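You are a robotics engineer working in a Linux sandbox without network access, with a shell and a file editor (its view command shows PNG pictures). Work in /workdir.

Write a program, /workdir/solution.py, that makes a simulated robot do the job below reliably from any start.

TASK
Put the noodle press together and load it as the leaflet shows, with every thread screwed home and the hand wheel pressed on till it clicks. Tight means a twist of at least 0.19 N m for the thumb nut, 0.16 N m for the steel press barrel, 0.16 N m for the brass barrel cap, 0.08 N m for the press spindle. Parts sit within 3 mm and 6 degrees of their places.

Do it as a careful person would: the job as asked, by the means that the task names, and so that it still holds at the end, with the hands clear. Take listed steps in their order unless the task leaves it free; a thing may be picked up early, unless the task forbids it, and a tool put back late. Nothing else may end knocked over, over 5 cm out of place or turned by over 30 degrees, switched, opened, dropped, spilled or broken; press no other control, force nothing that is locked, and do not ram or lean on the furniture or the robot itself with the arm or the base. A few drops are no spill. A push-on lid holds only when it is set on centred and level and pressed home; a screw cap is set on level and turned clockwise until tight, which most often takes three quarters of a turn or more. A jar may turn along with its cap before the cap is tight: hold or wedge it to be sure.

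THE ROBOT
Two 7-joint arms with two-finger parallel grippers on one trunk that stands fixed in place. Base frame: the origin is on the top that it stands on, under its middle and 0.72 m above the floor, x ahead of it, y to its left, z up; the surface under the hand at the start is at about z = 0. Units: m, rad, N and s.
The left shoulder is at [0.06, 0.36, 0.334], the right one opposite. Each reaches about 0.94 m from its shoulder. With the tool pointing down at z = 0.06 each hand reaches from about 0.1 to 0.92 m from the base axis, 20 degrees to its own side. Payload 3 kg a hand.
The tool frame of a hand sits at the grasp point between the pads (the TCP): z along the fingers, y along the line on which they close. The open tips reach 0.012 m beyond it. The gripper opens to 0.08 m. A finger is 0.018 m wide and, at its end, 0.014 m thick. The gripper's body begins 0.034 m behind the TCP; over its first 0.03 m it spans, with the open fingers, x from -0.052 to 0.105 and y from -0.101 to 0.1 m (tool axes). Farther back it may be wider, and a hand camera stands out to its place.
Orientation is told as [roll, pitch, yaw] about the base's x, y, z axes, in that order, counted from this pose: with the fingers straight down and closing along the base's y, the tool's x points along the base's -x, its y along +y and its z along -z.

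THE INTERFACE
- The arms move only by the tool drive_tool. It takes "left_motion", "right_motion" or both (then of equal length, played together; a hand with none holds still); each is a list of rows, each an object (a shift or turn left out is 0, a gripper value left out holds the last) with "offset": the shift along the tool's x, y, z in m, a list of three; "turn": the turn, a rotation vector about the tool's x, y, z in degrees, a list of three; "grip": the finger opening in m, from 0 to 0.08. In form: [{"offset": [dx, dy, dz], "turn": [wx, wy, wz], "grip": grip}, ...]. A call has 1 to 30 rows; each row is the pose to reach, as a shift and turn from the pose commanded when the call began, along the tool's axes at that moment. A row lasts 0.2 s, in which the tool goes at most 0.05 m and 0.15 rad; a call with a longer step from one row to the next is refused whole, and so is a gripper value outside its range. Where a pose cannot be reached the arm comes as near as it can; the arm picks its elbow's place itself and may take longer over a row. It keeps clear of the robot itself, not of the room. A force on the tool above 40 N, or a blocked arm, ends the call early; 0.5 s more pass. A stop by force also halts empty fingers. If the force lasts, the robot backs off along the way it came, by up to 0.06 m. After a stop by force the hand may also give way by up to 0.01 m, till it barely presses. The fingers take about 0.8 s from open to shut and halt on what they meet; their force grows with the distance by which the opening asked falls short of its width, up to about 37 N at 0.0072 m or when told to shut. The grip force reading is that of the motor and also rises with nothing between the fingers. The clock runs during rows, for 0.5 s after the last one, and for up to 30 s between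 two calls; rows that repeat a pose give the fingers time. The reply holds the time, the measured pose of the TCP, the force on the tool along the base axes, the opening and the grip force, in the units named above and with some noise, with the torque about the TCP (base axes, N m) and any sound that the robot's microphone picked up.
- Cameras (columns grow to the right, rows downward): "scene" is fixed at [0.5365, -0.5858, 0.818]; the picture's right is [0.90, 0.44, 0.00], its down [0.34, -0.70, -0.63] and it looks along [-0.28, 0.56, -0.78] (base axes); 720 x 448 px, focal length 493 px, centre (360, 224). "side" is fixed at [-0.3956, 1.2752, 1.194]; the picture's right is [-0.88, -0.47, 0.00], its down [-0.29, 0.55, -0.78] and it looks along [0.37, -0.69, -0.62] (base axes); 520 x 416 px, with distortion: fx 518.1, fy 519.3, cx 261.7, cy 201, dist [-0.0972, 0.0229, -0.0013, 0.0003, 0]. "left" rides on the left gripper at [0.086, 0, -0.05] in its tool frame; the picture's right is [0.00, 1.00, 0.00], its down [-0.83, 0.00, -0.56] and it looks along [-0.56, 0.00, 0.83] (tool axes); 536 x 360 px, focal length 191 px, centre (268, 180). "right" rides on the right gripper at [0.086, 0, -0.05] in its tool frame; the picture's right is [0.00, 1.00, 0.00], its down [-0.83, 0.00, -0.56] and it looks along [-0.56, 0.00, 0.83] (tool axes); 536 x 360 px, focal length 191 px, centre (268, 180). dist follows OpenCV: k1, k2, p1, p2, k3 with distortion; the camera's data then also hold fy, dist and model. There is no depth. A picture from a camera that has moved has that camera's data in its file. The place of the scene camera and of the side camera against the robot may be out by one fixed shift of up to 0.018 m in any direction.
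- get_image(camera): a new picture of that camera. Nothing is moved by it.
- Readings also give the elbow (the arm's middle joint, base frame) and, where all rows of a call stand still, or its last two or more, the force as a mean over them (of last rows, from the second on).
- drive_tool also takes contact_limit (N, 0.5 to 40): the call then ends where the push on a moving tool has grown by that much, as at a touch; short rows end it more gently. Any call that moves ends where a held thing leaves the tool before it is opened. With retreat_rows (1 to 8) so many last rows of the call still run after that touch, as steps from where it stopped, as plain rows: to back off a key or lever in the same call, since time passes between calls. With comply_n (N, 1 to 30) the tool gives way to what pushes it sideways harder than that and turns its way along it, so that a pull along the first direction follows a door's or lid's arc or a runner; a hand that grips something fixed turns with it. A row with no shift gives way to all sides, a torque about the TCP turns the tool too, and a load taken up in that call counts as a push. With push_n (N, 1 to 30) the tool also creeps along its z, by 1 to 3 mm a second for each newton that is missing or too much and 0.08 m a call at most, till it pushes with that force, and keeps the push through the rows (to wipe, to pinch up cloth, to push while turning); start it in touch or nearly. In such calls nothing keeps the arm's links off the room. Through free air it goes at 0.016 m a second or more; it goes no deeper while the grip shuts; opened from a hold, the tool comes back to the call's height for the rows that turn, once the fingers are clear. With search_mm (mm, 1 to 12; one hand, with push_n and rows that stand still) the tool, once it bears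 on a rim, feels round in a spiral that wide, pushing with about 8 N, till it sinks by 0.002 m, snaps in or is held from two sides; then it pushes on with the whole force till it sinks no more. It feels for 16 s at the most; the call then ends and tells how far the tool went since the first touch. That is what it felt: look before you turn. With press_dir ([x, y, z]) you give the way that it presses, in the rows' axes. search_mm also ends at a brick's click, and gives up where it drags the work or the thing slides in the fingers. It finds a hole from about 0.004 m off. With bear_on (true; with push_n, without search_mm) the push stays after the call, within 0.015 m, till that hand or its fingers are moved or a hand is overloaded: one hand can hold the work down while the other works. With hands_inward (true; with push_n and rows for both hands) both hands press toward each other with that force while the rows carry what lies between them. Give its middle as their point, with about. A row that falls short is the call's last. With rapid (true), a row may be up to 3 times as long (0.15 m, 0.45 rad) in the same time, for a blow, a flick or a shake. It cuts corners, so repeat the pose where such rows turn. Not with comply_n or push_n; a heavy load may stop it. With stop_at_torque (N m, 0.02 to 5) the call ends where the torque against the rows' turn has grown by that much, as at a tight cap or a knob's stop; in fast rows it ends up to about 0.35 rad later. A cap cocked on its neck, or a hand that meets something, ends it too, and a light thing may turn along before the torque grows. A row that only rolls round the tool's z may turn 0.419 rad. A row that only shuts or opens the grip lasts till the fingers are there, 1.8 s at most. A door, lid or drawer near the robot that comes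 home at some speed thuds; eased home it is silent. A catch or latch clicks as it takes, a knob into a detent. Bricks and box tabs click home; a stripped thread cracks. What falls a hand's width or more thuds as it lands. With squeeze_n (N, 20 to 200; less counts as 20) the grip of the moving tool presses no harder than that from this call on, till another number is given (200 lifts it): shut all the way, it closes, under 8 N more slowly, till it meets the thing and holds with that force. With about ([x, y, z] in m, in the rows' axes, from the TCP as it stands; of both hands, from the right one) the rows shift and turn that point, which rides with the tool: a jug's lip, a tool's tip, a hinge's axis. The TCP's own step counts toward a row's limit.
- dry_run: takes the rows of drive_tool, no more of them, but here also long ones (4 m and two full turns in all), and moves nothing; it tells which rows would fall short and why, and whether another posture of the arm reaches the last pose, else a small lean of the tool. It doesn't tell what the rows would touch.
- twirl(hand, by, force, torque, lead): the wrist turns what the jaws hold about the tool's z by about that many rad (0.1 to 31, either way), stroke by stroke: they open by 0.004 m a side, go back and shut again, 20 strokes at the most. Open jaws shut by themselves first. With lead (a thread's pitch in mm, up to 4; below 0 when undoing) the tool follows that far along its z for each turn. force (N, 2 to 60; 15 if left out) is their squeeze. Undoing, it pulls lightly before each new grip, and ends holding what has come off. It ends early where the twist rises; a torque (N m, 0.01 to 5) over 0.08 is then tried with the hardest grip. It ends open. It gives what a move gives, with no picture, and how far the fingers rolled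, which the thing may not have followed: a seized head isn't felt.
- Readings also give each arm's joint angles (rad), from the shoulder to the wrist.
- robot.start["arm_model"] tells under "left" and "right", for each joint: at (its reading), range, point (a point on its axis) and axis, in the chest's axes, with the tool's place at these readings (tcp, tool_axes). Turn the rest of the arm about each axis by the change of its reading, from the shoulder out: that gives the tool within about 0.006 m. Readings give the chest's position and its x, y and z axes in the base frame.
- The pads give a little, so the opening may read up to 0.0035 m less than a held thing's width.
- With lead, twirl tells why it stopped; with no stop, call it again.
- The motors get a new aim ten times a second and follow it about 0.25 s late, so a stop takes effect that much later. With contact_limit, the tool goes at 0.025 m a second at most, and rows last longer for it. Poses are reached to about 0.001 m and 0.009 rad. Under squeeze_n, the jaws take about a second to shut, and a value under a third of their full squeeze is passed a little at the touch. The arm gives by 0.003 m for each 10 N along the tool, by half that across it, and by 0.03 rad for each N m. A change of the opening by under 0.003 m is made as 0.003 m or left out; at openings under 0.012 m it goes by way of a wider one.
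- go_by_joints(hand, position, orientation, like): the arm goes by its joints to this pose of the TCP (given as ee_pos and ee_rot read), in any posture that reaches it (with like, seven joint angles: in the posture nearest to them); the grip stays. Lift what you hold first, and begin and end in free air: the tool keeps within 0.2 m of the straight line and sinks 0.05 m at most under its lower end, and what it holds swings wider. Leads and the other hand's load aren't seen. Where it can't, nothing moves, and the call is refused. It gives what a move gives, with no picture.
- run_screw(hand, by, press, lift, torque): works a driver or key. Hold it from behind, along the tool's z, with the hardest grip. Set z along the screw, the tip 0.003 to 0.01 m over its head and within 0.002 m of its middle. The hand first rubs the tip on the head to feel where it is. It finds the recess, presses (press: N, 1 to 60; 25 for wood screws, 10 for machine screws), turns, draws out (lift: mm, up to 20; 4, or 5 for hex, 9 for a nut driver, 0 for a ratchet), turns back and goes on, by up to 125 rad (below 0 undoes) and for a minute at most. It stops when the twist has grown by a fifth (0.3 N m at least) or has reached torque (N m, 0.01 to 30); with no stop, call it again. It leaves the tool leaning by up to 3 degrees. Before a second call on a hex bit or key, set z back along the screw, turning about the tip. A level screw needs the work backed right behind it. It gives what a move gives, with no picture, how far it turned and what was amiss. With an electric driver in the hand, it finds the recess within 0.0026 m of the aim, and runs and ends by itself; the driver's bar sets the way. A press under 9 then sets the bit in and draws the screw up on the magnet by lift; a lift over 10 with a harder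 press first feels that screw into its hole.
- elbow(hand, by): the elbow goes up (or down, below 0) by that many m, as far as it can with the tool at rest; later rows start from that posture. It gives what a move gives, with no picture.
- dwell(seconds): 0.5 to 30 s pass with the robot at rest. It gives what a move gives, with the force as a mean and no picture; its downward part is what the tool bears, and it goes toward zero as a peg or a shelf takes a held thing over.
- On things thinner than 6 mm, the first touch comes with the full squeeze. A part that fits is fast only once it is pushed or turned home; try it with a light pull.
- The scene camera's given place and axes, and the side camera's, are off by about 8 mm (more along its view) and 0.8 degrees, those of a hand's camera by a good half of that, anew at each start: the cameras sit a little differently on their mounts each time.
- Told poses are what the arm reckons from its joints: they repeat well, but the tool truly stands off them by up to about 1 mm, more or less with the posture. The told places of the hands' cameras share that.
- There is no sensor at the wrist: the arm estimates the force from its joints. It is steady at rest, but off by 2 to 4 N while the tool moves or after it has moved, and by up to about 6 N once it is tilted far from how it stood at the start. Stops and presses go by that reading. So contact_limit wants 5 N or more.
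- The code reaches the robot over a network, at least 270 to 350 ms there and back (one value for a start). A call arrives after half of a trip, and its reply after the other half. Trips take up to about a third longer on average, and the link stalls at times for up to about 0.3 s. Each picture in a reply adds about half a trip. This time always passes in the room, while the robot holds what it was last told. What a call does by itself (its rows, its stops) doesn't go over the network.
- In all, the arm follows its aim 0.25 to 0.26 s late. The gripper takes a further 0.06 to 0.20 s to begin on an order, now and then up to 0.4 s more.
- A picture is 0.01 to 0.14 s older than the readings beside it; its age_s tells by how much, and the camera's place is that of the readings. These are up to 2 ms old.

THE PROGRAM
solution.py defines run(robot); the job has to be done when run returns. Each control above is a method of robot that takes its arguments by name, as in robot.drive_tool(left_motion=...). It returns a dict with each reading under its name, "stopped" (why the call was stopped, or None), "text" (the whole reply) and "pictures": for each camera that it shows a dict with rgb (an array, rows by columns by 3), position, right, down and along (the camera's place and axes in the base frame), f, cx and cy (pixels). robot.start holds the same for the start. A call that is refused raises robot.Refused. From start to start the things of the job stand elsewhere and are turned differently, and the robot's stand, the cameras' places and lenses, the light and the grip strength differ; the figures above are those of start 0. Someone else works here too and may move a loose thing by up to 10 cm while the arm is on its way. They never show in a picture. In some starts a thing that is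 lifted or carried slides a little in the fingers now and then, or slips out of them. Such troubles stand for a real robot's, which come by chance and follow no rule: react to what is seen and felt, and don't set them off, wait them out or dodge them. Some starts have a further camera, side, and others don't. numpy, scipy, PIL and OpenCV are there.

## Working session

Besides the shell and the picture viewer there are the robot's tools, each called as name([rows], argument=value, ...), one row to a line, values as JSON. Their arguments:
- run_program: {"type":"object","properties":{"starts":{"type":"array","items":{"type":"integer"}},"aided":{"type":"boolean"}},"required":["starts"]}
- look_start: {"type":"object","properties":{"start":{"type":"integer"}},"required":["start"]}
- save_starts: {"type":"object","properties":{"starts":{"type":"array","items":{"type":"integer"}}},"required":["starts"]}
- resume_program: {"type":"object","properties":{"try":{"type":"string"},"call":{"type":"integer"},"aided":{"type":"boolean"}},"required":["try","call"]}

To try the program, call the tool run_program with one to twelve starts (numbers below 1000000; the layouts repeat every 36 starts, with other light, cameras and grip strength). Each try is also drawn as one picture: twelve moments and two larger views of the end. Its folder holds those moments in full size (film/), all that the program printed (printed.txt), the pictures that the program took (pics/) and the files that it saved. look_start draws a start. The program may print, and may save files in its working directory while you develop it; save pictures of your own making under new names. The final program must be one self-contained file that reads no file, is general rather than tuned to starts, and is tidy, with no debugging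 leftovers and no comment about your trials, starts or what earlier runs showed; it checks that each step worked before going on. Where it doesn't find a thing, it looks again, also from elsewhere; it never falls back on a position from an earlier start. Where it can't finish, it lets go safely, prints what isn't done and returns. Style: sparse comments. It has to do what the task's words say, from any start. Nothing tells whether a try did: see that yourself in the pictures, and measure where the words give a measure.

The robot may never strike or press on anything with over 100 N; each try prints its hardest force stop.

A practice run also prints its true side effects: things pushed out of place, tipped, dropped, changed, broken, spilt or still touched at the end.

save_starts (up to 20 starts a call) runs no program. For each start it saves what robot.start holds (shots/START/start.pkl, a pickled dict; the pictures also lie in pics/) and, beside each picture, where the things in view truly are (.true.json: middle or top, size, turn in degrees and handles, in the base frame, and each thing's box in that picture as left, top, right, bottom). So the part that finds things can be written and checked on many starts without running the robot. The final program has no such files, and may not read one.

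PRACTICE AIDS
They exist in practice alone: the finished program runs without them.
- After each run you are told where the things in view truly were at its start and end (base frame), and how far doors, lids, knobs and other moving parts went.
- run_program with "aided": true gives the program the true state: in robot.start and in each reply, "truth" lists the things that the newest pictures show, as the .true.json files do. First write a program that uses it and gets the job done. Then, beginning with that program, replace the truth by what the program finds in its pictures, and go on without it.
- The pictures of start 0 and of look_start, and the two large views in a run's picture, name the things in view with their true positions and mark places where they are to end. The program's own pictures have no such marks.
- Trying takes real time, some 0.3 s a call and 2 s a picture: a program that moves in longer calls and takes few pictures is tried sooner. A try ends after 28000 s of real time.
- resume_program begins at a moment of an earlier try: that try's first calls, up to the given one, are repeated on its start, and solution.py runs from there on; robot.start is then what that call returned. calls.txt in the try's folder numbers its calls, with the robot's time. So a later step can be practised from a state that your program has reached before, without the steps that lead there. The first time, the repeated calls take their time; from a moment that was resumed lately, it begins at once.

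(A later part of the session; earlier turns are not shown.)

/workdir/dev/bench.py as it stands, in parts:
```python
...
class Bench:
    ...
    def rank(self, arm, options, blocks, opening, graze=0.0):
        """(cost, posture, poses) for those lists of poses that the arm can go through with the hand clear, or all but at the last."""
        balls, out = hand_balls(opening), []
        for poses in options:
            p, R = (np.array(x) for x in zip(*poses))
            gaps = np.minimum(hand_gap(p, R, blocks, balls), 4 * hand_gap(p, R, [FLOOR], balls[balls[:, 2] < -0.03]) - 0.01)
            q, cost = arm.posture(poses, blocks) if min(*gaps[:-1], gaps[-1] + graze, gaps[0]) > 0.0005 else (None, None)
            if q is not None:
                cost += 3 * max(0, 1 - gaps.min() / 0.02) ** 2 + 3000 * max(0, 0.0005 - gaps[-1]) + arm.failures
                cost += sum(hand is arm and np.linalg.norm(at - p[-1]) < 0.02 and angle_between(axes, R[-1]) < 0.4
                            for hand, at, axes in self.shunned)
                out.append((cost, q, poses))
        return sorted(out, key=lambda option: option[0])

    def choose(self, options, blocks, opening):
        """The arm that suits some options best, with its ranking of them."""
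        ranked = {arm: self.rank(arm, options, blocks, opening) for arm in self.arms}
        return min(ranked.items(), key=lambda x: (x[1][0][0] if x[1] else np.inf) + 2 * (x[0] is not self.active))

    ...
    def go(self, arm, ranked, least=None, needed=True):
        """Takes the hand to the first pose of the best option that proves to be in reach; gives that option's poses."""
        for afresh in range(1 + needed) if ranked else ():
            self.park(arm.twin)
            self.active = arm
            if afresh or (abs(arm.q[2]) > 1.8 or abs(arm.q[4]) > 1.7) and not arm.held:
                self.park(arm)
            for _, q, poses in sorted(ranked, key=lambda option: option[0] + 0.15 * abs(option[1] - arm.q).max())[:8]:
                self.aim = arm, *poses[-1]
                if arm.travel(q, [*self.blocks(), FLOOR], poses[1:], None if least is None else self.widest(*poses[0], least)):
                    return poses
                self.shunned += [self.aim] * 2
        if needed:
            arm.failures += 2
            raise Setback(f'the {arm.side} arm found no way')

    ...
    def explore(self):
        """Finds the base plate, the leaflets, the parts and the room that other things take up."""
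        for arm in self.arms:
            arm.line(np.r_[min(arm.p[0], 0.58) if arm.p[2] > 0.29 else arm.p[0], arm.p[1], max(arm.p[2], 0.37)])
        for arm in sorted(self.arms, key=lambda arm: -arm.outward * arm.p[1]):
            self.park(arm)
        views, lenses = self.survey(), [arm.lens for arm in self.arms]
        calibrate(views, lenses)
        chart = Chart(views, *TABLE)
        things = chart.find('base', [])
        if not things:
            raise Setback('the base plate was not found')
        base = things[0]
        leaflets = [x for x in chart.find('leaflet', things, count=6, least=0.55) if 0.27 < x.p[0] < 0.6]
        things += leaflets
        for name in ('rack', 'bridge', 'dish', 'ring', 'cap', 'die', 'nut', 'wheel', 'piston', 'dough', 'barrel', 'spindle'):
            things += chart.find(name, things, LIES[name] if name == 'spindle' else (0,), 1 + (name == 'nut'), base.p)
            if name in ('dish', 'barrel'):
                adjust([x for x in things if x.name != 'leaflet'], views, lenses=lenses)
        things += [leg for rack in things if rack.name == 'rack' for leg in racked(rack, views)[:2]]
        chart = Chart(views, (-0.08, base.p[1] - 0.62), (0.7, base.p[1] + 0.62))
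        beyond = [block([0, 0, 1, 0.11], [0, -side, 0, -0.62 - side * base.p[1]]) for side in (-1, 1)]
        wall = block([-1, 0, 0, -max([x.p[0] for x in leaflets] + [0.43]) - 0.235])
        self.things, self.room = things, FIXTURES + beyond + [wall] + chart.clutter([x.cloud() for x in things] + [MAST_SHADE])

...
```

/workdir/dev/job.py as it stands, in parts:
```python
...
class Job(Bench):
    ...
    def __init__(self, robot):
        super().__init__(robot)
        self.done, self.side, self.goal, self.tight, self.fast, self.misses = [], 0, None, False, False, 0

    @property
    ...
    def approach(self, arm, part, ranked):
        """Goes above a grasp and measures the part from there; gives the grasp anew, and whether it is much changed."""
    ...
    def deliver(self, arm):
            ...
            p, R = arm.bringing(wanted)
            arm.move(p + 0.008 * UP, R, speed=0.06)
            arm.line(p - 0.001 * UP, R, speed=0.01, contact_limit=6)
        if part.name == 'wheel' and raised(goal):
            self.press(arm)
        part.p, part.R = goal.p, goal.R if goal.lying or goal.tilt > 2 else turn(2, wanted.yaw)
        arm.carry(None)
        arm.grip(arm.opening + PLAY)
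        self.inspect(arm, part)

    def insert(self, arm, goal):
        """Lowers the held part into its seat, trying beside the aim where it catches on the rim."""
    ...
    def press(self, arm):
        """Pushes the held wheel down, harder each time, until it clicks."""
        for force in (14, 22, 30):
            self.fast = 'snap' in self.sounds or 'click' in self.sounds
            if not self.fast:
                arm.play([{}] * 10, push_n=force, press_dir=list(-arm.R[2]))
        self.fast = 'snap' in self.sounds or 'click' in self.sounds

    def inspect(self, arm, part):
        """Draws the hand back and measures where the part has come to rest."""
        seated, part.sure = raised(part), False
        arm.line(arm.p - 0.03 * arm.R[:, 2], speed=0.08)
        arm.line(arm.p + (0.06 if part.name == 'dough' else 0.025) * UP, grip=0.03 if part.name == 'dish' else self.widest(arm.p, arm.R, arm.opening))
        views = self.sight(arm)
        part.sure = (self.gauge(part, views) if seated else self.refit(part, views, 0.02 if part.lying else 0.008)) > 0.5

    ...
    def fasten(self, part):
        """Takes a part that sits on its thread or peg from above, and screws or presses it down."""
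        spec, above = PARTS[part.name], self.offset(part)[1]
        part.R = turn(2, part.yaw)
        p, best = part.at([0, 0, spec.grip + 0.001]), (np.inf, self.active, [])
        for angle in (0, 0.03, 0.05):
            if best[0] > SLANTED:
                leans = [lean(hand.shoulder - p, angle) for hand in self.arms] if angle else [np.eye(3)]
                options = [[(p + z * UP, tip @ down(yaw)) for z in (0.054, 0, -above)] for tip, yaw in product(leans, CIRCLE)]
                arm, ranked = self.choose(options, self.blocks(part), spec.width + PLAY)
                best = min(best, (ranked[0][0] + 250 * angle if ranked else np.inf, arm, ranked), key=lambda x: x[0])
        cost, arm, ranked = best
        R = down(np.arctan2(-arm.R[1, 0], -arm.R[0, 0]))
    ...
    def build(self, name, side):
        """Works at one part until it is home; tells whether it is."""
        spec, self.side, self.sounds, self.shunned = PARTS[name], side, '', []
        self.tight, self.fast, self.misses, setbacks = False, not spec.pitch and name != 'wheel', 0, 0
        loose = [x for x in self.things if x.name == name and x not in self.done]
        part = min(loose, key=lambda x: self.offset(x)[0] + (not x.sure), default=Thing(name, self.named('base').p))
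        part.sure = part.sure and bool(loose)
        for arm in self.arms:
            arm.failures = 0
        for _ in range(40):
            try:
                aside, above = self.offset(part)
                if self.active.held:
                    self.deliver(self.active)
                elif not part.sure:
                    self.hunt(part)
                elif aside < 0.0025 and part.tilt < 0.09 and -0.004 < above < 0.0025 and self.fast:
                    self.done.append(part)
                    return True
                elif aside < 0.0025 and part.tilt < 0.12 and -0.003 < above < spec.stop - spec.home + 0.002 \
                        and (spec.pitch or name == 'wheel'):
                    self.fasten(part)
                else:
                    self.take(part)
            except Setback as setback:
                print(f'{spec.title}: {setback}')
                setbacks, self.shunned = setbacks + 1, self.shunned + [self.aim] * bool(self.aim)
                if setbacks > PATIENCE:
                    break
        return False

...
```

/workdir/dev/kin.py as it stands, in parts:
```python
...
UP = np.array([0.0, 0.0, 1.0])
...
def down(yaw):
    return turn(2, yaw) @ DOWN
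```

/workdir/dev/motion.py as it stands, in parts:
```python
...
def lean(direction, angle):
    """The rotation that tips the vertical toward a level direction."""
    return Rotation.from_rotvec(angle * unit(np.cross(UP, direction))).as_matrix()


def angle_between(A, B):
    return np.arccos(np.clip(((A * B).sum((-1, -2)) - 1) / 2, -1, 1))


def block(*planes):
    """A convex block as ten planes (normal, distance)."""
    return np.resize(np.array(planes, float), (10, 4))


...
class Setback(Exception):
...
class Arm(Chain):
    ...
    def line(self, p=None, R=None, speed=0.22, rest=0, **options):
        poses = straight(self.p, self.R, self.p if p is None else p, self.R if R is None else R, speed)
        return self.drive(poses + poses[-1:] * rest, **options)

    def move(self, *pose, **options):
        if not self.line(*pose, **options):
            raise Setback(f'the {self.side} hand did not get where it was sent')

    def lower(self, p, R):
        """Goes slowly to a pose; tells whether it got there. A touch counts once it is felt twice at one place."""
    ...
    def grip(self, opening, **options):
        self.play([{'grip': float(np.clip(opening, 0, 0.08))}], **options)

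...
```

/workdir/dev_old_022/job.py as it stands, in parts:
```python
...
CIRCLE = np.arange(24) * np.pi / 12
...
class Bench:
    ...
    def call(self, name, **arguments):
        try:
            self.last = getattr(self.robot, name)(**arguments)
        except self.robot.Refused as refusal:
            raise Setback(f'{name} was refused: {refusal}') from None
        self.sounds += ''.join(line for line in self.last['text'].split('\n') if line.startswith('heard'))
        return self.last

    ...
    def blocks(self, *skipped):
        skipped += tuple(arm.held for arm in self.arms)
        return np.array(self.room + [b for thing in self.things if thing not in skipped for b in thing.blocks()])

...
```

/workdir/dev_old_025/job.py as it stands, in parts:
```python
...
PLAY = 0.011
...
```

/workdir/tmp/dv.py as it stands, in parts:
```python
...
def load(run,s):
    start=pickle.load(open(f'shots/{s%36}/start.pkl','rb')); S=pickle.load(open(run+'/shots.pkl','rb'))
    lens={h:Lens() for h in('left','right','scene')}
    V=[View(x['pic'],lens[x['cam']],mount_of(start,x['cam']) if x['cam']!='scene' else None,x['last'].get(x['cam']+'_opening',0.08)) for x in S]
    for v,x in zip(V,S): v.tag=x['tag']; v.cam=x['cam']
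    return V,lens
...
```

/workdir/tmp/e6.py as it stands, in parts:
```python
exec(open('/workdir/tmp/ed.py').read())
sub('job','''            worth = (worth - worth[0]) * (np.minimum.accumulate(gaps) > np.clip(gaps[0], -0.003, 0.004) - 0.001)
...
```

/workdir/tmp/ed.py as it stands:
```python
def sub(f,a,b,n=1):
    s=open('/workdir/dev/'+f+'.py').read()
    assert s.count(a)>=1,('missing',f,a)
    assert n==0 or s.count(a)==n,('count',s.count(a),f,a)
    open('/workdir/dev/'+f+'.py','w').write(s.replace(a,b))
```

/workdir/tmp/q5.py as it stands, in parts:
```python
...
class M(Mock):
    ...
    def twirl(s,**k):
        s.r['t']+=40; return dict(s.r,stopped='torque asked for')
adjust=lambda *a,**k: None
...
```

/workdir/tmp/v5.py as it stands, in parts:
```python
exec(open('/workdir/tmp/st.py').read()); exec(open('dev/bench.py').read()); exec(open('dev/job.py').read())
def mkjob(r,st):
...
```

```bash
cd /workdir && python3 - <<'E'
exec(open('/workdir/tmp/ed.py').read())
s=open('dev/job.py').read()
a=s.index("        p, best = part.at([0, 0, spec.grip + 0.001])"); b=s.index("        self.inspect(arm, part)\n\n    def seek")
s=s[:a]+'''        p, best = part.at([0, 0, spec.grip + 0.001]), (np.inf, self.active, [], np.eye(3))
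        for angle, hand in [(0, self.active), *product((0.03, 0.05), self.arms)]:
            if best[0] > 2 + 100 * angle:
                tip = lean(hand.shoulder - p, angle)
                options = [[(p + z * UP, tip @ down(yaw)) for z in (0.054, 0, -above)] for yaw in CIRCLE]
                arm, ranked = self.choose(options, self.blocks(part), spec.width + PLAY)
                best = min(best, (ranked[0][0] + 100 * angle if ranked else np.inf, arm, ranked, tip), key=lambda x: x[0])
        _, arm, ranked, tip = best
        R = tip @ down(np.arctan2(-arm.R[1, 0], -arm.R[0, 0]))
        if arm is not self.active or angle_between(R, arm.R) > 0.063 or np.linalg.norm((arm.p - p)[:2]) > 0.01:
            p, R, _ = self.approach(arm, part, ranked)
        arm.move(p + 0.025 * UP, R, grip=spec.width + PLAY, rest=2)
        if not arm.lower(p, R) and arm.p[2] > p[2] + 0.006:
            part.sure, arm.failures = False, arm.failures + 2
            arm.line(arm.p + 0.04 * UP)
            raise Setback('the fingers did not get down to it')
        if part.name == 'wheel':
            arm.grip(0)
            self.press(arm)
            self.fast = self.fast or above < 0.0008
        else:
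            turns = float(np.clip(above / spec.pitch * 2000 * np.pi + 6, 6, 31))
            stopped = self.call('twirl', hand=arm.side, by=turns, force=15, torque=spec.twist, lead=spec.pitch)['stopped'] or ''
            if 'no room' in stopped:
                arm.failures += 4
            else:
                # A thread that is tight from the first stroke on gives no rise in the twist.
                self.fast = self.tight and ('torque asked for' in stopped or above < 0.0015)
                self.tight, self.screwed = 'torque asked for' in stopped or self.fast, True
        if arm.opening < spec.width + PLAY - 0.003:
            arm.grip(spec.width + PLAY)
'''+s[b:]
open('dev/job.py','w').write(s)
sub('job', """        self.done, self.side, self.goal, self.tight, self.fast, self.misses = [], 0, None, False, False, 0
""", """        self.done, self.side, self.goal, self.misses = [], 0, None, 0
        self.screwed = self.tight = self.fast = False
""")
sub('job', """        self.tight, self.fast, self.misses, setbacks = False, not spec.pitch and name != 'wheel', 0, 0
""", """        self.screwed, self.tight, self.fast = False, False, not spec.pitch and name != 'wheel'
        self.misses = setbacks = 0
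""")
sub('job', """                    self.fasten(part)
                else:
""", """                    self.fasten(part)
                elif self.screwed and aside < 0.015 and -0.004 < above < spec.stop - spec.home - 0.002:
                    part.sure = False
                    raise Setback('it is on its thread but seems out of place')
                else:
""")
sub('bench', "self.shunned += [self.aim] * 2", "self.shunned.append(self.aim)")
sub('bench', """                cost += sum(hand is arm and np.linalg.norm(at - p[-1]) < 0.02 and angle_between(axes, R[-1]) < 0.4
                            for hand, at, axes in self.shunned)""", """                cost += 2 * sum(hand is arm and np.linalg.norm(at - p[-1]) < 0.02 and angle_between(axes, R[-1]) < 0.4
                                for hand, at, axes in self.shunned)""")
sub('bench', "+ [0.43]) - 0.235])", "+ [0.43]) - 0.185])")
sub('bench', "        wall = block(", "        sill = block(")
sub('bench', "beyond + [wall] +", "beyond + [sill] +")
E
cat > tmp/fixw.py <<'E'
import pickle,numpy as np
for s in range(36,72):
    W,room=pickle.load(open(f'/workdir/tmp/world{s}.pkl','rb'))
    lx=max([x[1][0] for x in W if x[0]=='leaflet']+[0.43])
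    room[4]=np.resize(np.array([[-1,0,0,-lx-0.185]]),(10,4)) if room[4][0][0]==-1 else 1/0
    keep=room[:5]
    for b in room[5:]:
        xmax,ymax,xmin,ymin=b[0,3],b[2,3],-b[4,3],-b[6,3]
        if not (xmin>-0.02 and xmax<0.125 and ymin>-0.055 and ymax<0.055): keep.append(b)
    pickle.dump((W,keep),open(f'/workdir/tmp/world{s}.pkl','wb'))
E
python3 tmp/fixw.py; sed -i "s/s.r\['t'\]+=40; return dict(s.r,stopped='torque asked for')/s.r['t']+=40; return dict(s.r,stopped='torque asked for')/" tmp/q5.py
export OMP_NUM_THREADS=1; (python3 tmp/q5.py "range(36,54)" > tmp/m1.txt 2>&1 &) ; (python3 tmp/q5.py "range(54,72)" > tmp/m2.txt 2>&1 &) ; sleep 560; cat tmp/m1.txt tmp/m2.txt | cut -c1-200
```

```text
36 0 OK cpu 74 sim 1442 calls 529 pics 147 r r r l r r l relay die 0 l l l l relay dough 0 l r l r relay spindle 80 l l
37 1 OK cpu 15 sim 1263 calls 448 pics 128 r r r r r r r r l l r l r r
38 2 OK cpu 62 sim 1410 calls 523 pics 145 l l r l l l r r r relay barrel 0 l r r r relay cap 0 l l relay spindle 80 r r
39 3 OK cpu 65 sim 1356 calls 510 pics 146 l l l l r l relay nut 0 l l l l l r l relay cap 0 l l relay spindle 80 l l
40 4 OK cpu 18 sim 1236 calls 456 pics 133 l l r r r r r relay die 0 r r r l l l l l
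41 5 OK cpu 91 sim 1771 calls 665 pics 175 l r l r relay bridge 0 l l relay nut 0 r l r relay die 0 l r r relay barrel 0 l r relay dough 0 l r relay piston 0 l r relay cap 0 l r relay spindle 80 l r
42 6 OK cpu 55 sim 1368 calls 508 pics 143 l relay spindle 80 l r r r r r l l l l r [barrel cap: the left arm found no way] r relay cap 0 r l l relay wheel 0 r
43 7 OK cpu 27 sim 1320 calls 490 pics 142 l l l r relay bridge 0 r r r r l relay ring 0 l l l r r r r
44 8 OK cpu 57 sim 1283 calls 464 pics 132 l l l r r r l l r l l l l relay spindle 80 l l
45 9 OK cpu 20 sim 1309 calls 476 pics 135 r r r r r r r r l l relay dough 0 l r l l r
46 10 OK cpu 60 sim 1295 calls 470 pics 134 r r r r r r r l l l r l l relay spindle 80 l r
54 18 OK cpu 21 sim 1242 calls 456 pics 134 l r r r r l l relay die 0 l l l l l l l r
55 19 OK cpu 72 sim 1312 calls 486 pics 137 l l l l l r l l l l r relay piston 0 r l l relay spindle 80 r r
56 20 OK cpu 87 sim 1338 calls 505 pics 145 l l l l r l l relay die 0 l l l l l l l relay spindle 80 r r relay wheel 0 r
57 21 OK cpu 61 sim 1283 calls 469 pics 135 l l r r r r r r l l r l l relay spindle 80 l l
58 22 OK cpu 86 sim 1424 calls 526 pics 141 l l r r r relay nut 0 r l relay nut 0 r l l l l r l r relay spindle 80 l l
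59 23 OK cpu 59 sim 1331 calls 490 pics 139 l r r r r relay nut 0 r l r r r r r l r relay spindle 80 l l
60 24 OK cpu 54 sim 1386 calls 514 pics 141 l r r r r r relay nut 0 r l relay die 0 l l l l r l r relay spindle 80 l l
61 25 OK cpu 38 sim 1453 calls 542 pics 152 l l r r l l r r relay ring 0 r r l l relay piston 0 l r relay cap 0 r r l relay wheel 0 r
62 26 OK cpu 17 sim 1246 calls 445 pics 127 l l r r r r r r l l l l r l
```

```bash
cd /workdir; ps aux | grep -E "python|q5" | grep -v grep; tail -n 40 tmp/m1.txt; tail -n 40 tmp/m2.txt; cat mk.sh; wc -l dev/*.py
```

```text
36 0 OK cpu 74 sim 1442 calls 529 pics 147 r r r l r r l relay die 0 l l l l relay dough 0 l r l r relay spindle 80 l l
37 1 OK cpu 15 sim 1263 calls 448 pics 128 r r r r r r r r l l r l r r
38 2 OK cpu 62 sim 1410 calls 523 pics 145 l l r l l l r r r relay barrel 0 l r r r relay cap 0 l l relay spindle 80 r r
39 3 OK cpu 65 sim 1356 calls 510 pics 146 l l l l r l relay nut 0 l l l l l r l relay cap 0 l l relay spindle 80 l l
40 4 OK cpu 18 sim 1236 calls 456 pics 133 l l r r r r r relay die 0 r r r l l l l l
41 5 OK cpu 91 sim 1771 calls 665 pics 175 l r l r relay bridge 0 l l relay nut 0 r l r relay die 0 l r r relay barrel 0 l r relay dough 0 l r relay piston 0 l r relay cap 0 l r relay spindle 80 l r
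42 6 OK cpu 55 sim 1368 calls 508 pics 143 l relay spindle 80 l r r r r r l l l l r [barrel cap: the left arm found no way] r relay cap 0 r l l relay wheel 0 r
43 7 OK cpu 27 sim 1320 calls 490 pics 142 l l l r relay bridge 0 r r r r l relay ring 0 l l l r r r r
44 8 OK cpu 57 sim 1283 calls 464 pics 132 l l l r r r l l r l l l l relay spindle 80 l l
45 9 OK cpu 20 sim 1309 calls 476 pics 135 r r r r r r r r l l relay dough 0 l r l l r
46 10 OK cpu 60 sim 1295 calls 470 pics 134 r r r r r r r l l l r l l relay spindle 80 l r
47 11 OK cpu 24 sim 1302 calls 469 pics 132 r r r r r r relay nut 0 r l l l l l r l r
48 12 OK cpu 28 sim 1368 calls 505 pics 143 l l l l l relay nut 0 l r r r l relay barrel 0 r r relay dough 0 r l l l r
49 13 OK cpu 26 sim 1337 calls 494 pics 137 l l r r r r relay nut 0 r r r l l r r r l relay wheel 0 r
50 14 OK cpu 41 sim 1357 calls 497 pics 140 r relay spindle 80 l l l l r r r l relay ring 0 r l l l l r r
51 15 OK cpu 38 sim 1409 calls 517 pics 144 l r r r l r relay nut 0 r l l l relay barrel 0 l l r l relay cap 0 r r l
52 16 OK cpu 84 sim 1591 calls 609 pics 166 l l l l l l r relay die 0 l r relay ring 0 l r relay barrel 0 l r relay dough 0 l l r relay cap 0 l l relay spindle 80 r r
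53 17 OK cpu 73 sim 1302 calls 472 pics 134 r r l l r r r l l l l r r relay spindle 80 r r
54 18 OK cpu 21 sim 1242 calls 456 pics 134 l r r r r l l relay die 0 l l l l l l l r
55 19 OK cpu 72 sim 1312 calls 486 pics 137 l l l l l r l l l l r relay piston 0 r l l relay spindle 80 r r
56 20 OK cpu 87 sim 1338 calls 505 pics 145 l l l l r l l relay die 0 l l l l l l l relay spindle 80 r r relay wheel 0 r
57 21 OK cpu 61 sim 1283 calls 469 pics 135 l l r r r r r r l l r l l relay spindle 80 l l
58 22 OK cpu 86 sim 1424 calls 526 pics 141 l l r r r relay nut 0 r l relay nut 0 r l l l l r l r relay spindle 80 l l
59 23 OK cpu 59 sim 1331 calls 490 pics 139 l r r r r relay nut 0 r l r r r r r l r relay spindle 80 l l
60 24 OK cpu 54 sim 1386 calls 514 pics 141 l r r r r r relay nut 0 r l relay die 0 l l l l r l r relay spindle 80 l l
61 25 OK cpu 38 sim 1453 calls 542 pics 152 l l r r l l r r relay ring 0 r r l l relay piston 0 l r relay cap 0 r r l relay wheel 0 r
62 26 OK cpu 17 sim 1246 calls 445 pics 127 l l r r r r r r l l l l r l
63 27 OK cpu 59 sim 1345 calls 496 pics 137 r r r r r r l l l l relay dough 0 l l l r relay spindle 80 l r
64 28 OK cpu 62 sim 1314 calls 488 pics 141 r r r r r r relay nut 0 r l l l l l l l relay spindle 80 l r
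65 29 OK cpu 84 sim 1436 calls 544 pics 151 r l l l l l relay nut 0 l l l l r relay dough 0 r l l r relay spindle 80 l r relay wheel 0 r
66 30 OK cpu 76 sim 1339 calls 505 pics 143 l l l l r r l l l l l l relay cap 0 l l relay spindle 80 l r relay wheel 0 r
67 31 OK cpu 43 sim 1626 calls 627 pics 169 r l l l l relay nut 0 l l l relay die 0 l r relay ring 0 l r relay barrel 0 l r relay dough 0 l r relay piston 0 l r relay cap 0 l l r
68 32 OK cpu 22 sim 1338 calls 494 pics 139 r l r r r relay nut 0 l l l l l l r r relay cap 0 r r r
69 33 OK cpu 29 sim 1318 calls 483 pics 139 l l r r r r relay nut 0 r l l relay ring 0 l l l l r l r
70 34 OK cpu 74 sim 1379 calls 513 pics 143 l l l l r r l l relay ring 0 l r relay barrel 0 r l l l r relay spindle 80 l r
71 35 OK cpu 79 sim 1296 calls 470 pics 132 l r r r r r r l l l r r r relay spindle 80 l r
#!/bin/sh
cd /workdir; cat dev/kin.py dev/motion.py dev/vision.py dev/shapes.py dev/find.py dev/bench.py dev/job.py ${1:+dev/harness.py} $2 > solution.py; python3 -m py_compile solution.py && wc -l solution.py
   220 dev/bench.py
   237 dev/find.py
   135 dev/harness.py
   530 dev/job.py
    88 dev/kin.py
   321 dev/motion.py
    40 dev/shapes.py
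   368 dev/vision.py
    43 dev/x1.py
    32 dev/x10.py
    80 dev/x11.py
    69 dev/x12.py
    50 dev/x2.py
   120 dev/x3.py
    12 dev/x3run.py
    21 dev/x4run.py
   131 dev/x5.py
    37 dev/x5run.py
    29 dev/x6run.py
    15 dev/x7run.py
    28 dev/x8.py
    32 dev/x9.py
  2638 total
```

```bash
cd /workdir; sed -n 1,270p dev/job.py
```

```text
# For each part: the height and width at which it is gripped; the heights of its foot above what carries it when it
# first can touch, when it is let go and when it is home; and for a thread its pitch in mm and the twist to give it.
Part = namedtuple('Part', 'title grip width support entry stop home pitch twist', defaults=(0, 0))
PARTS = {
    'dish': Part('catch dish', 0.024, 0.0065, 'base', 0.0132, 0.01, 0.01),
    'leg': Part('leg', 0.057, 0.014, 'base', 0.03, 0.01, 0.01),
    'bridge': Part('bridge', 0.023, 0.051, 'base', 0.0955, 0.074, 0.074),
    'nut': Part('thumb nut', 0.0145, 0.026, 'bridge', 0.0215, 0.0175, 0.0095, 1.25, 0.28),
    'die': Part('die', 0.0145, 0.044, 'bridge', 0.0195, 0.0175, 0.0095),
    'ring': Part('seal ring', 0.015, 0.0055, 'bridge', 0.0195, 0.0175, 0.0175),
    'barrel': Part('barrel', 0.052, 0.045, 'bridge', 0.0195, 0.0166, 0.012, 1.5, 0.26),
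    'dough': Part('dough', 0.034, 0.034, 'barrel', 0.064, 0.045, 0.0065),
    'piston': Part('piston', 0.0265, 0.016, 'barrel', 0.064, 0.052, 0.04),
    'cap': Part('barrel cap', 0.0145, 0.054, 'barrel', 0.064, 0.0583, 0.0542, 1.5, 0.26),
    'spindle': Part('spindle', 0.046, 0.024, 'cap', 0.026, 0.0203, 0.0105, 2.5, 0.13),
    'wheel': Part('hand wheel', 0.0145, 0.053, 'cap', 0.0695, 0.06, 0.0581),
}
STEPS = (('dish', 0), ('leg', -1), ('leg', 1), ('bridge', 0), ('nut', -1), ('nut', 1), ('die', 0), ('ring', 0),
         ('barrel', 0), ('dough', 0), ('piston', 0), ('cap', 0), ('spindle', 0), ('wheel', 0))
# Parts that are pinched by their wall: its radius and slant. Parts of another width below some height: both of these.
WALLS = {'dish': (0.044, 0.47), 'ring': (0.0198, 0)}
WAISTS = {'spindle': (0.033, 0.0114), 'piston': (0.021, 0.036), 'barrel': (0.035, 0.058)}
# Where along their length some lying parts are gripped, and the openings by which the fingers close on a soft one.
SIDE_GRIPS = {'spindle': (0.042, 0.048, 0.022), 'leg': (0.057, 0.035, 0.012), 'dough': (0.026,)}
SOFT = {'dough': (0.035, 0.032, 0.032)}
TILTS = (0, 0.3, -0.4, 0.5, 0.7, 0.85, 1.0)
CERTAIN, PATIENCE, SLANTED = 0.8, 10, 8


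def raised(thing):
    return thing.p[2] > 0.0075 and thing.tilt < 0.55


def tips(R):
    """How far the finger tips reach below the TCP."""
    return abs(R[2]) @ [0.011, 0.02, 0.0135]


def pinch(part, p, R):
    """Where fingers that close at a pose meet a part, in its own axes: the middle, the faces' normal and the width."""
    spec, at, across = PARTS[part.name], (p - part.p) @ part.R, R[:, 1] @ part.R
    if abs(across[2]) > 0.8:
        return part.length / 2 * UP, np.sign(across[2]) * UP, part.length
    across = unit(across * (abs(across) == abs(across).max() if part.name == 'leg' else [1, 1, 0]))
    if part.name in WALLS:
        (radius, slant), side = WALLS[part.name], np.sign(at @ across)
        return side * radius * across + spec.grip * UP, across * np.cos(slant) - side * UP * np.sin(slant), spec.width
    height, width = WAISTS.get(part.name, (-1, 0))
    return at[2] * UP, across, width if at[2] < height else spec.width


def settled(part, p, R):
    """The place and axes, in the tool's, that a part takes when the fingers close on it."""
    middle, normal, _ = pinch(part, p, R)
    axes = Rotation.from_rotvec(np.cross(R.T @ part.R @ normal, [0, 1, 0])).as_matrix() @ R.T @ part.R
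    return R.T @ (part.at(middle) - p) * [1, 0, 1] - axes @ middle, axes


def grasps(part, tilts):
    """The hand's poses round a part, for some tilts about the line on which the fingers close, each with its drawback."""
    spec, step = PARTS[part.name], {'piston': 0.012, 'bridge': 0.0085}.get(part.name, 0)
    heading = np.arctan2(part.axis[1], part.axis[0])
    for tilt in tilts:
        lowest = 0.001 + tips(turn(1, tilt))
        if part.name in WALLS:
            radius, slant = WALLS[part.name]
            for yaw, side, less in product(CIRCLE[::2], (-1, 1), (0, 0.12, 0.32) if slant else (0,)):
                R = part.R @ down(yaw)
                wall = part.at([0, 0, max(spec.grip, lowest)]) + side * R[:, 1] * (radius - 0.009 * less)
                yield wall, lean(side * R[:, 1], slant - less) @ R @ turn(1, tilt), 1.5 * abs(tilt) + 4 * less
        elif not part.lying:
            inverted = part.axis[2] < 0
            p = part.at([0, 0, 0.008 if inverted else max(spec.grip, lowest + step)])
            for yaw in CIRCLE[::6 if part.name == 'leg' else 1]:
                yield np.r_[p[:2], max(p[2], lowest)], part.R @ turn(1, np.pi * inverted) @ down(yaw) @ turn(1, tilt), 1.5 * abs(tilt)
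        else:
            usual = (0.008 if part.tilt > 2 else max(spec.grip, 0.0175 + step),)
            places = [(along, 0, min(2 * i, 3)) for i, along in enumerate(SIDE_GRIPS.get(part.name, usual))]
            places += [(part.length / 2, np.pi / 2, 3)] * bool(part.length < 0.066 and abs(part.axis[2]) < 0.2)
            for (along, across, drawback), flip in product(places, (0, np.pi)):
                p = part.at([0, 0, along])
                yield np.r_[p[:2], max(p[2], lowest + 0.001)], down(heading + across + flip) @ turn(1, tilt), drawback + 0.5 * abs(tilt)


class Job(Bench):
    """Builds the press, one part after another."""

    def __init__(self, robot):
        super().__init__(robot)
        self.done, self.side, self.goal, self.misses = [], 0, None, 0
        self.screwed = self.tight = self.fast = False

    @property
    def centre(self):
        """The middle of the space that both hands reach well."""
        return np.array([0.3, self.named('base').p[1] / 3, 0])

    def seat(self, part, height):
        """The part as it would stand over its place in the press."""
        support = self.named(PARTS[part.name].support)
        return Thing(part.name, support.at([self.side * SPAN, 0, height]), turn(2, support.yaw))

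    def offset(self, part):
        """How far a part is from its home: sideways and upward."""
        away = part.p - self.seat(part, PARTS[part.name].home).p
        return np.linalg.norm(away[:2]), away[2]

    def placings(self, arm, part, hold, goal):
        """The ranked ways in which a hand with some hold on a part can bring it to a goal.

        A part that the hand cannot hold quite as it is to rest is set down on one edge and left to tip.
        """
        spec, seating, ranked = PARTS[part.name], raised(goal), []
        own = turn(2, -np.arctan2(hold[1][2, 1], hold[1][2, 0]) * goal.lying)
        exact, cloud = goal.R @ own @ hold[1].T, goal.cloud()
        width = pinch(Thing(part.name, *hold), np.zeros(3), np.eye(3))[2]
        slant = np.arccos(min(-exact[2, 2], 1))
        most = 0.33 if part.name == 'dish' else 0 if seating or part.name == 'leg' else 0.08 if goal.lying and part.name == 'cap' else 0.24
        for slack in sorted({min(slant, most * f) for f in (0, 0.4, 0.7, 1)}):
            tip = lean(exact[:, 2], slack)
            edge = cloud[(cloud @ tip[2]).argmin()]
            p, R = edge + tip @ (goal.p - exact @ hold[0] - edge), tip @ exact
            drop = 0 if seating else max(tips(R) - p[2], 0)
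            if drop < 0.006 and slant - slack < (0.45 if seating and part.name not in ('spindle', 'dish') else 1.05):
                above = spec.entry - spec.stop + 0.03 if seating else 0.04
                yaws = (0,) if goal.lying else CIRCLE[::{'leg': 6, 'bridge': 12}.get(part.name, 1)]
                options = [[(goal.p + turn(2, yaw) @ (p - goal.p) + (z + drop) * UP, turn(2, yaw) @ R) for z in (above, 0.003)] for yaw in yaws]
                ranked += [(cost + 6 * slack + 300 * drop, q, poses) for cost, q, poses in self.rank(arm, options, self.blocks(part), width + PLAY)]
            if ranked and min(x[0] for x in ranked) < 3:
                break
        return ranked

    def takings(self, part, goal, tilts):
        """The cost of the best way to move a part to a goal, the arm for it and its ranked grasps."""
        best, blocks = (np.inf, None, []), self.blocks(part)
        for arm in self.arms:
            onward, ranked = {}, []
            for p, R, drawback in grasps(part, tilts):
                hold = settled(part, p, R)
                kind = tuple(np.round(np.r_[10 * hold[0], hold[1].ravel() if part.name == 'bridge' else hold[1][:, 2]], 2))
                if onward.get(kind) == np.inf:
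                    continue
                for cost, q, poses in self.rank(arm, [[(p + 0.05 * UP, R), (p, R)]], blocks, pinch(part, p, R)[2] + PLAY, 0.003):
                    if kind not in onward:
                        onward[kind] = min([x[0] for x in self.placings(arm, part, hold, goal)], default=np.inf)
                    ranked += [(cost + onward[kind] + drawback, q, poses)] * bool(onward[kind] < np.inf)
            cost = min([x[0] for x in ranked], default=np.inf) + 0.3 * (arm is not self.active)
            best = min(best, (cost, arm, ranked), key=lambda x: x[0])
        return best

    def direct(self, part):
        """As takings, for the way from where a part is straight to its seat."""
        seat = self.seat(part, PARTS[part.name].stop)
        best = self.takings(part, seat, (0,) if part.tilt < 0.55 else (0.45, 0.6, 0.75) if part.name == 'spindle' else ())
        if best[0] > SLANTED and part.tilt < 0.55:
            cost, *way = self.takings(part, seat, (0.3, -0.3))
            best = min(best, (cost + SLANTED, *way), key=lambda x: x[0])
        return best

    def spots(self, part, tilt):
        """Free places on the table for a part at some tilt, each with the cost of going on from there."""
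        base, out = self.named('base'), []
        points = np.array([(x, y, 0.004) for x in np.arange(0.12, 0.5, 0.02) for y in base.p[1] + np.arange(-0.4, 0.41, 0.02)])
        room = clearance(self.blocks(part), points[:, None], np.ptp(part.cloud(), axis=0).max() / 2)
        worth = np.minimum(room, 0.045) - 0.1 * np.linalg.norm(points - self.centre, axis=1)
        worth[(room < 0.012) | (np.linalg.norm(points - part.p, axis=1) < 0.05) & (part is not self.active.held)] = -1
        kept = part.p, part.R
        for _ in range(6):
            if worth.max() > -1:
                point = points[worth.argmax()] * [1, 1, 0]
                worth[np.linalg.norm(points - point, axis=1) < 0.08] = -1
                for yaw in CIRCLE[::3] if 0 < tilt < 180 else CIRCLE[:12:4] if part.name in ANGULAR else (0,):
                    goal = resting(part.name, point, tilt, yaw)
                    part.p, part.R = goal.p, goal.R
                    if tilt == 0 or part.name == 'spindle':
                        out.append((self.direct(part)[0], goal))
                    else:
                        out.append((min(self.takings(part, resting(part.name, point), (0.85, -0.4, 1.0))[0] + 4, 16) if tilt < 115 else 18, goal))
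        part.p, part.R = kept
        return sorted([x for x in out if x[0] < np.inf], key=lambda x: x[0])

    @staticmethod
    def rests(part):
        """The tilts at which a part may be put down on its way, the nearest to its seat first."""
        side = LIES.get(part.name, (0,))[0]
        return (side,) if part.name == 'spindle' else (0,) if part.tilt < 0.55 else (0, side) if part.tilt < 2 else (side, 180)

    def take(self, part, aside=False):
        """Picks a part up so that it can go to its seat, or else to a better place or rest on the table."""
        self.goal = self.seat(part, PARTS[part.name].stop) if not aside else None
        cost, arm, ranked = (np.inf, None, []) if aside else self.direct(part)
        for tilt in self.rests(part):
            for later, goal in self.spots(part, tilt) if cost > 7 and not (ranked and tilt != self.rests(part)[0]) else ():
                if cost <= max(later + 2, 7):
                    break
                way = self.takings(part, goal, TILTS)
                if max(way[0], later) + 2 < cost:
                    (_, arm, ranked), cost, self.goal = way, max(way[0], later) + 2, goal
        if not ranked or self.misses > 1 and not raised(part):
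            part.sure, self.misses = False, 0
            self.shove(part)
            raise Setback('no hand could take it where it lay')
        p, R, moved = self.approach(arm, part, ranked)
        if moved:
            return
        width = pinch(part, p, R)[2]
        arm.grip(width + PLAY)
        arm.move(p + 0.025 * UP, R)
        if not arm.lower(p, R) and not (part.lying and arm.p[2] - tips(R) < part.middle[2] - 0.005):
            part.sure, self.misses = False, self.misses + 1
            arm.line(arm.p + 0.04 * UP)
            raise Setback('the fingers met something on their way down')
        if self.last['stopped']:
            arm.line(arm.p + 0.001 * UP, R)
        for opening in SOFT.get(part.name, (0,)):
            arm.grip(opening)
        if abs(arm.opening - width + 0.001) > min(0.005, width / 2):
            part.sure, self.misses = False, self.misses + 1
            arm.grip(max(arm.opening, width) + PLAY)
            arm.line(arm.p + 0.05 * UP)
            raise Setback('the fingers did not close on it')
        arm.carry(part, *settled(part, arm.p, arm.R))
        arm.move(arm.p + 0.045 * UP, speed=0.08)
        self.feel(arm, self.look(arm))

    def shove(self, part):
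        """Pushes a part out into the open with the finger tips, if there is a free way."""
        cloud, blocks, lengths, ways = part.cloud(), self.blocks(part), np.arange(15) * 0.01, []
        places, hands, _ = (np.array(x) for x in zip(*grasps(part, (0, 0.5))))
        for way in CIRCLE:
            shifts = lengths[:, None] * turn(2, way)[:, 0]
            gaps = clearance(blocks, cloud + shifts[:, None], 0)
            room = hand_gap(places + shifts[:, None], hands, blocks, hand_balls(PARTS[part.name].width + PLAY)).clip(None, 0.01).mean(1)
            worth = room - 0.03 * lengths - 0.1 * np.linalg.norm(part.middle + shifts - self.centre, axis=1)
            least = np.minimum.accumulate(gaps) - min(gaps[0], 0)
            worth = (worth - worth[0]) * np.clip(1 + least / 0.009, 0, 1)
            ways += [(worth[i], way, shifts[i]) for i in {worth.argmax(), worth[:7].argmax()} if worth[i] > 0.001]
        ways = sorted(ways, key=lambda x: -x[0]) if part.lying or part.name != 'leg' else []
        for aside, (_, way, shift) in product((0, -0.3, 0.3), ways):
            options, across = [], turn(2, way)[:, 1]
            point = part.middle + aside * np.ptp(cloud @ across) * across
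            for yaw, tilt in product(CIRCLE[::3], TILTS):
                R = down(way + yaw) @ turn(1, tilt)
                starts = np.r_[point[:2], max(cloud[:, 2].min(), 0) + tips(R) + 0.002] - np.outer(np.arange(40) * 0.003, unit(shift))
                for p in starts[hand_gap(starts, R, part.blocks(), hand_balls(0)) > 0.004][:1]:
                    options.append([(p + 0.05 * UP, R), (p, R), (p + shift / 2, R), (p + shift, R)])
            arm, ranked = self.choose(options, blocks, 0)
            poses = self.go(arm, [x for x in ranked if x[0] < CRAMPED], 0, False)
            if poses:
                arm.grip(0)
                if arm.lower(*poses[1]):
                    arm.line(*poses[-1], speed=0.02, contact_limit=8)
                    part.p = part.p + (arm.p - poses[1][0]) * [1, 1, 0]
                arm.line(arm.p + 0.05 * UP - 0.1 * shift, speed=0.06)
                return

    def approach(self, arm, part, ranked):
        """Goes above a grasp and measures the part from there; gives the grasp anew, and whether it is much changed."""
        p, R = self.go(arm, ranked, PARTS[part.name].width + PLAY)[1]
        before, views = Thing(part.name, part.p, part.R), self.sight(arm)
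        for radius, least in ((0.006, 0.75), (0.016, 0.5))[int(part.lying):]:
            if self.refit(part, views, radius) > least:
                angle = np.arctan2(*(part.R @ before.R.T)[1::-1, 0])
                place = part.at((p - before.p) @ before.R) if part.lying else part.p + turn(2, angle) @ (p - before.p)
                return place, turn(2, angle) @ R, np.linalg.norm(place - p) > 0.006 or abs(angle) > 0.15
            part.p, part.R = before.p, before.R
        part.sure = False
        raise Setback('it was not where it had been')
```

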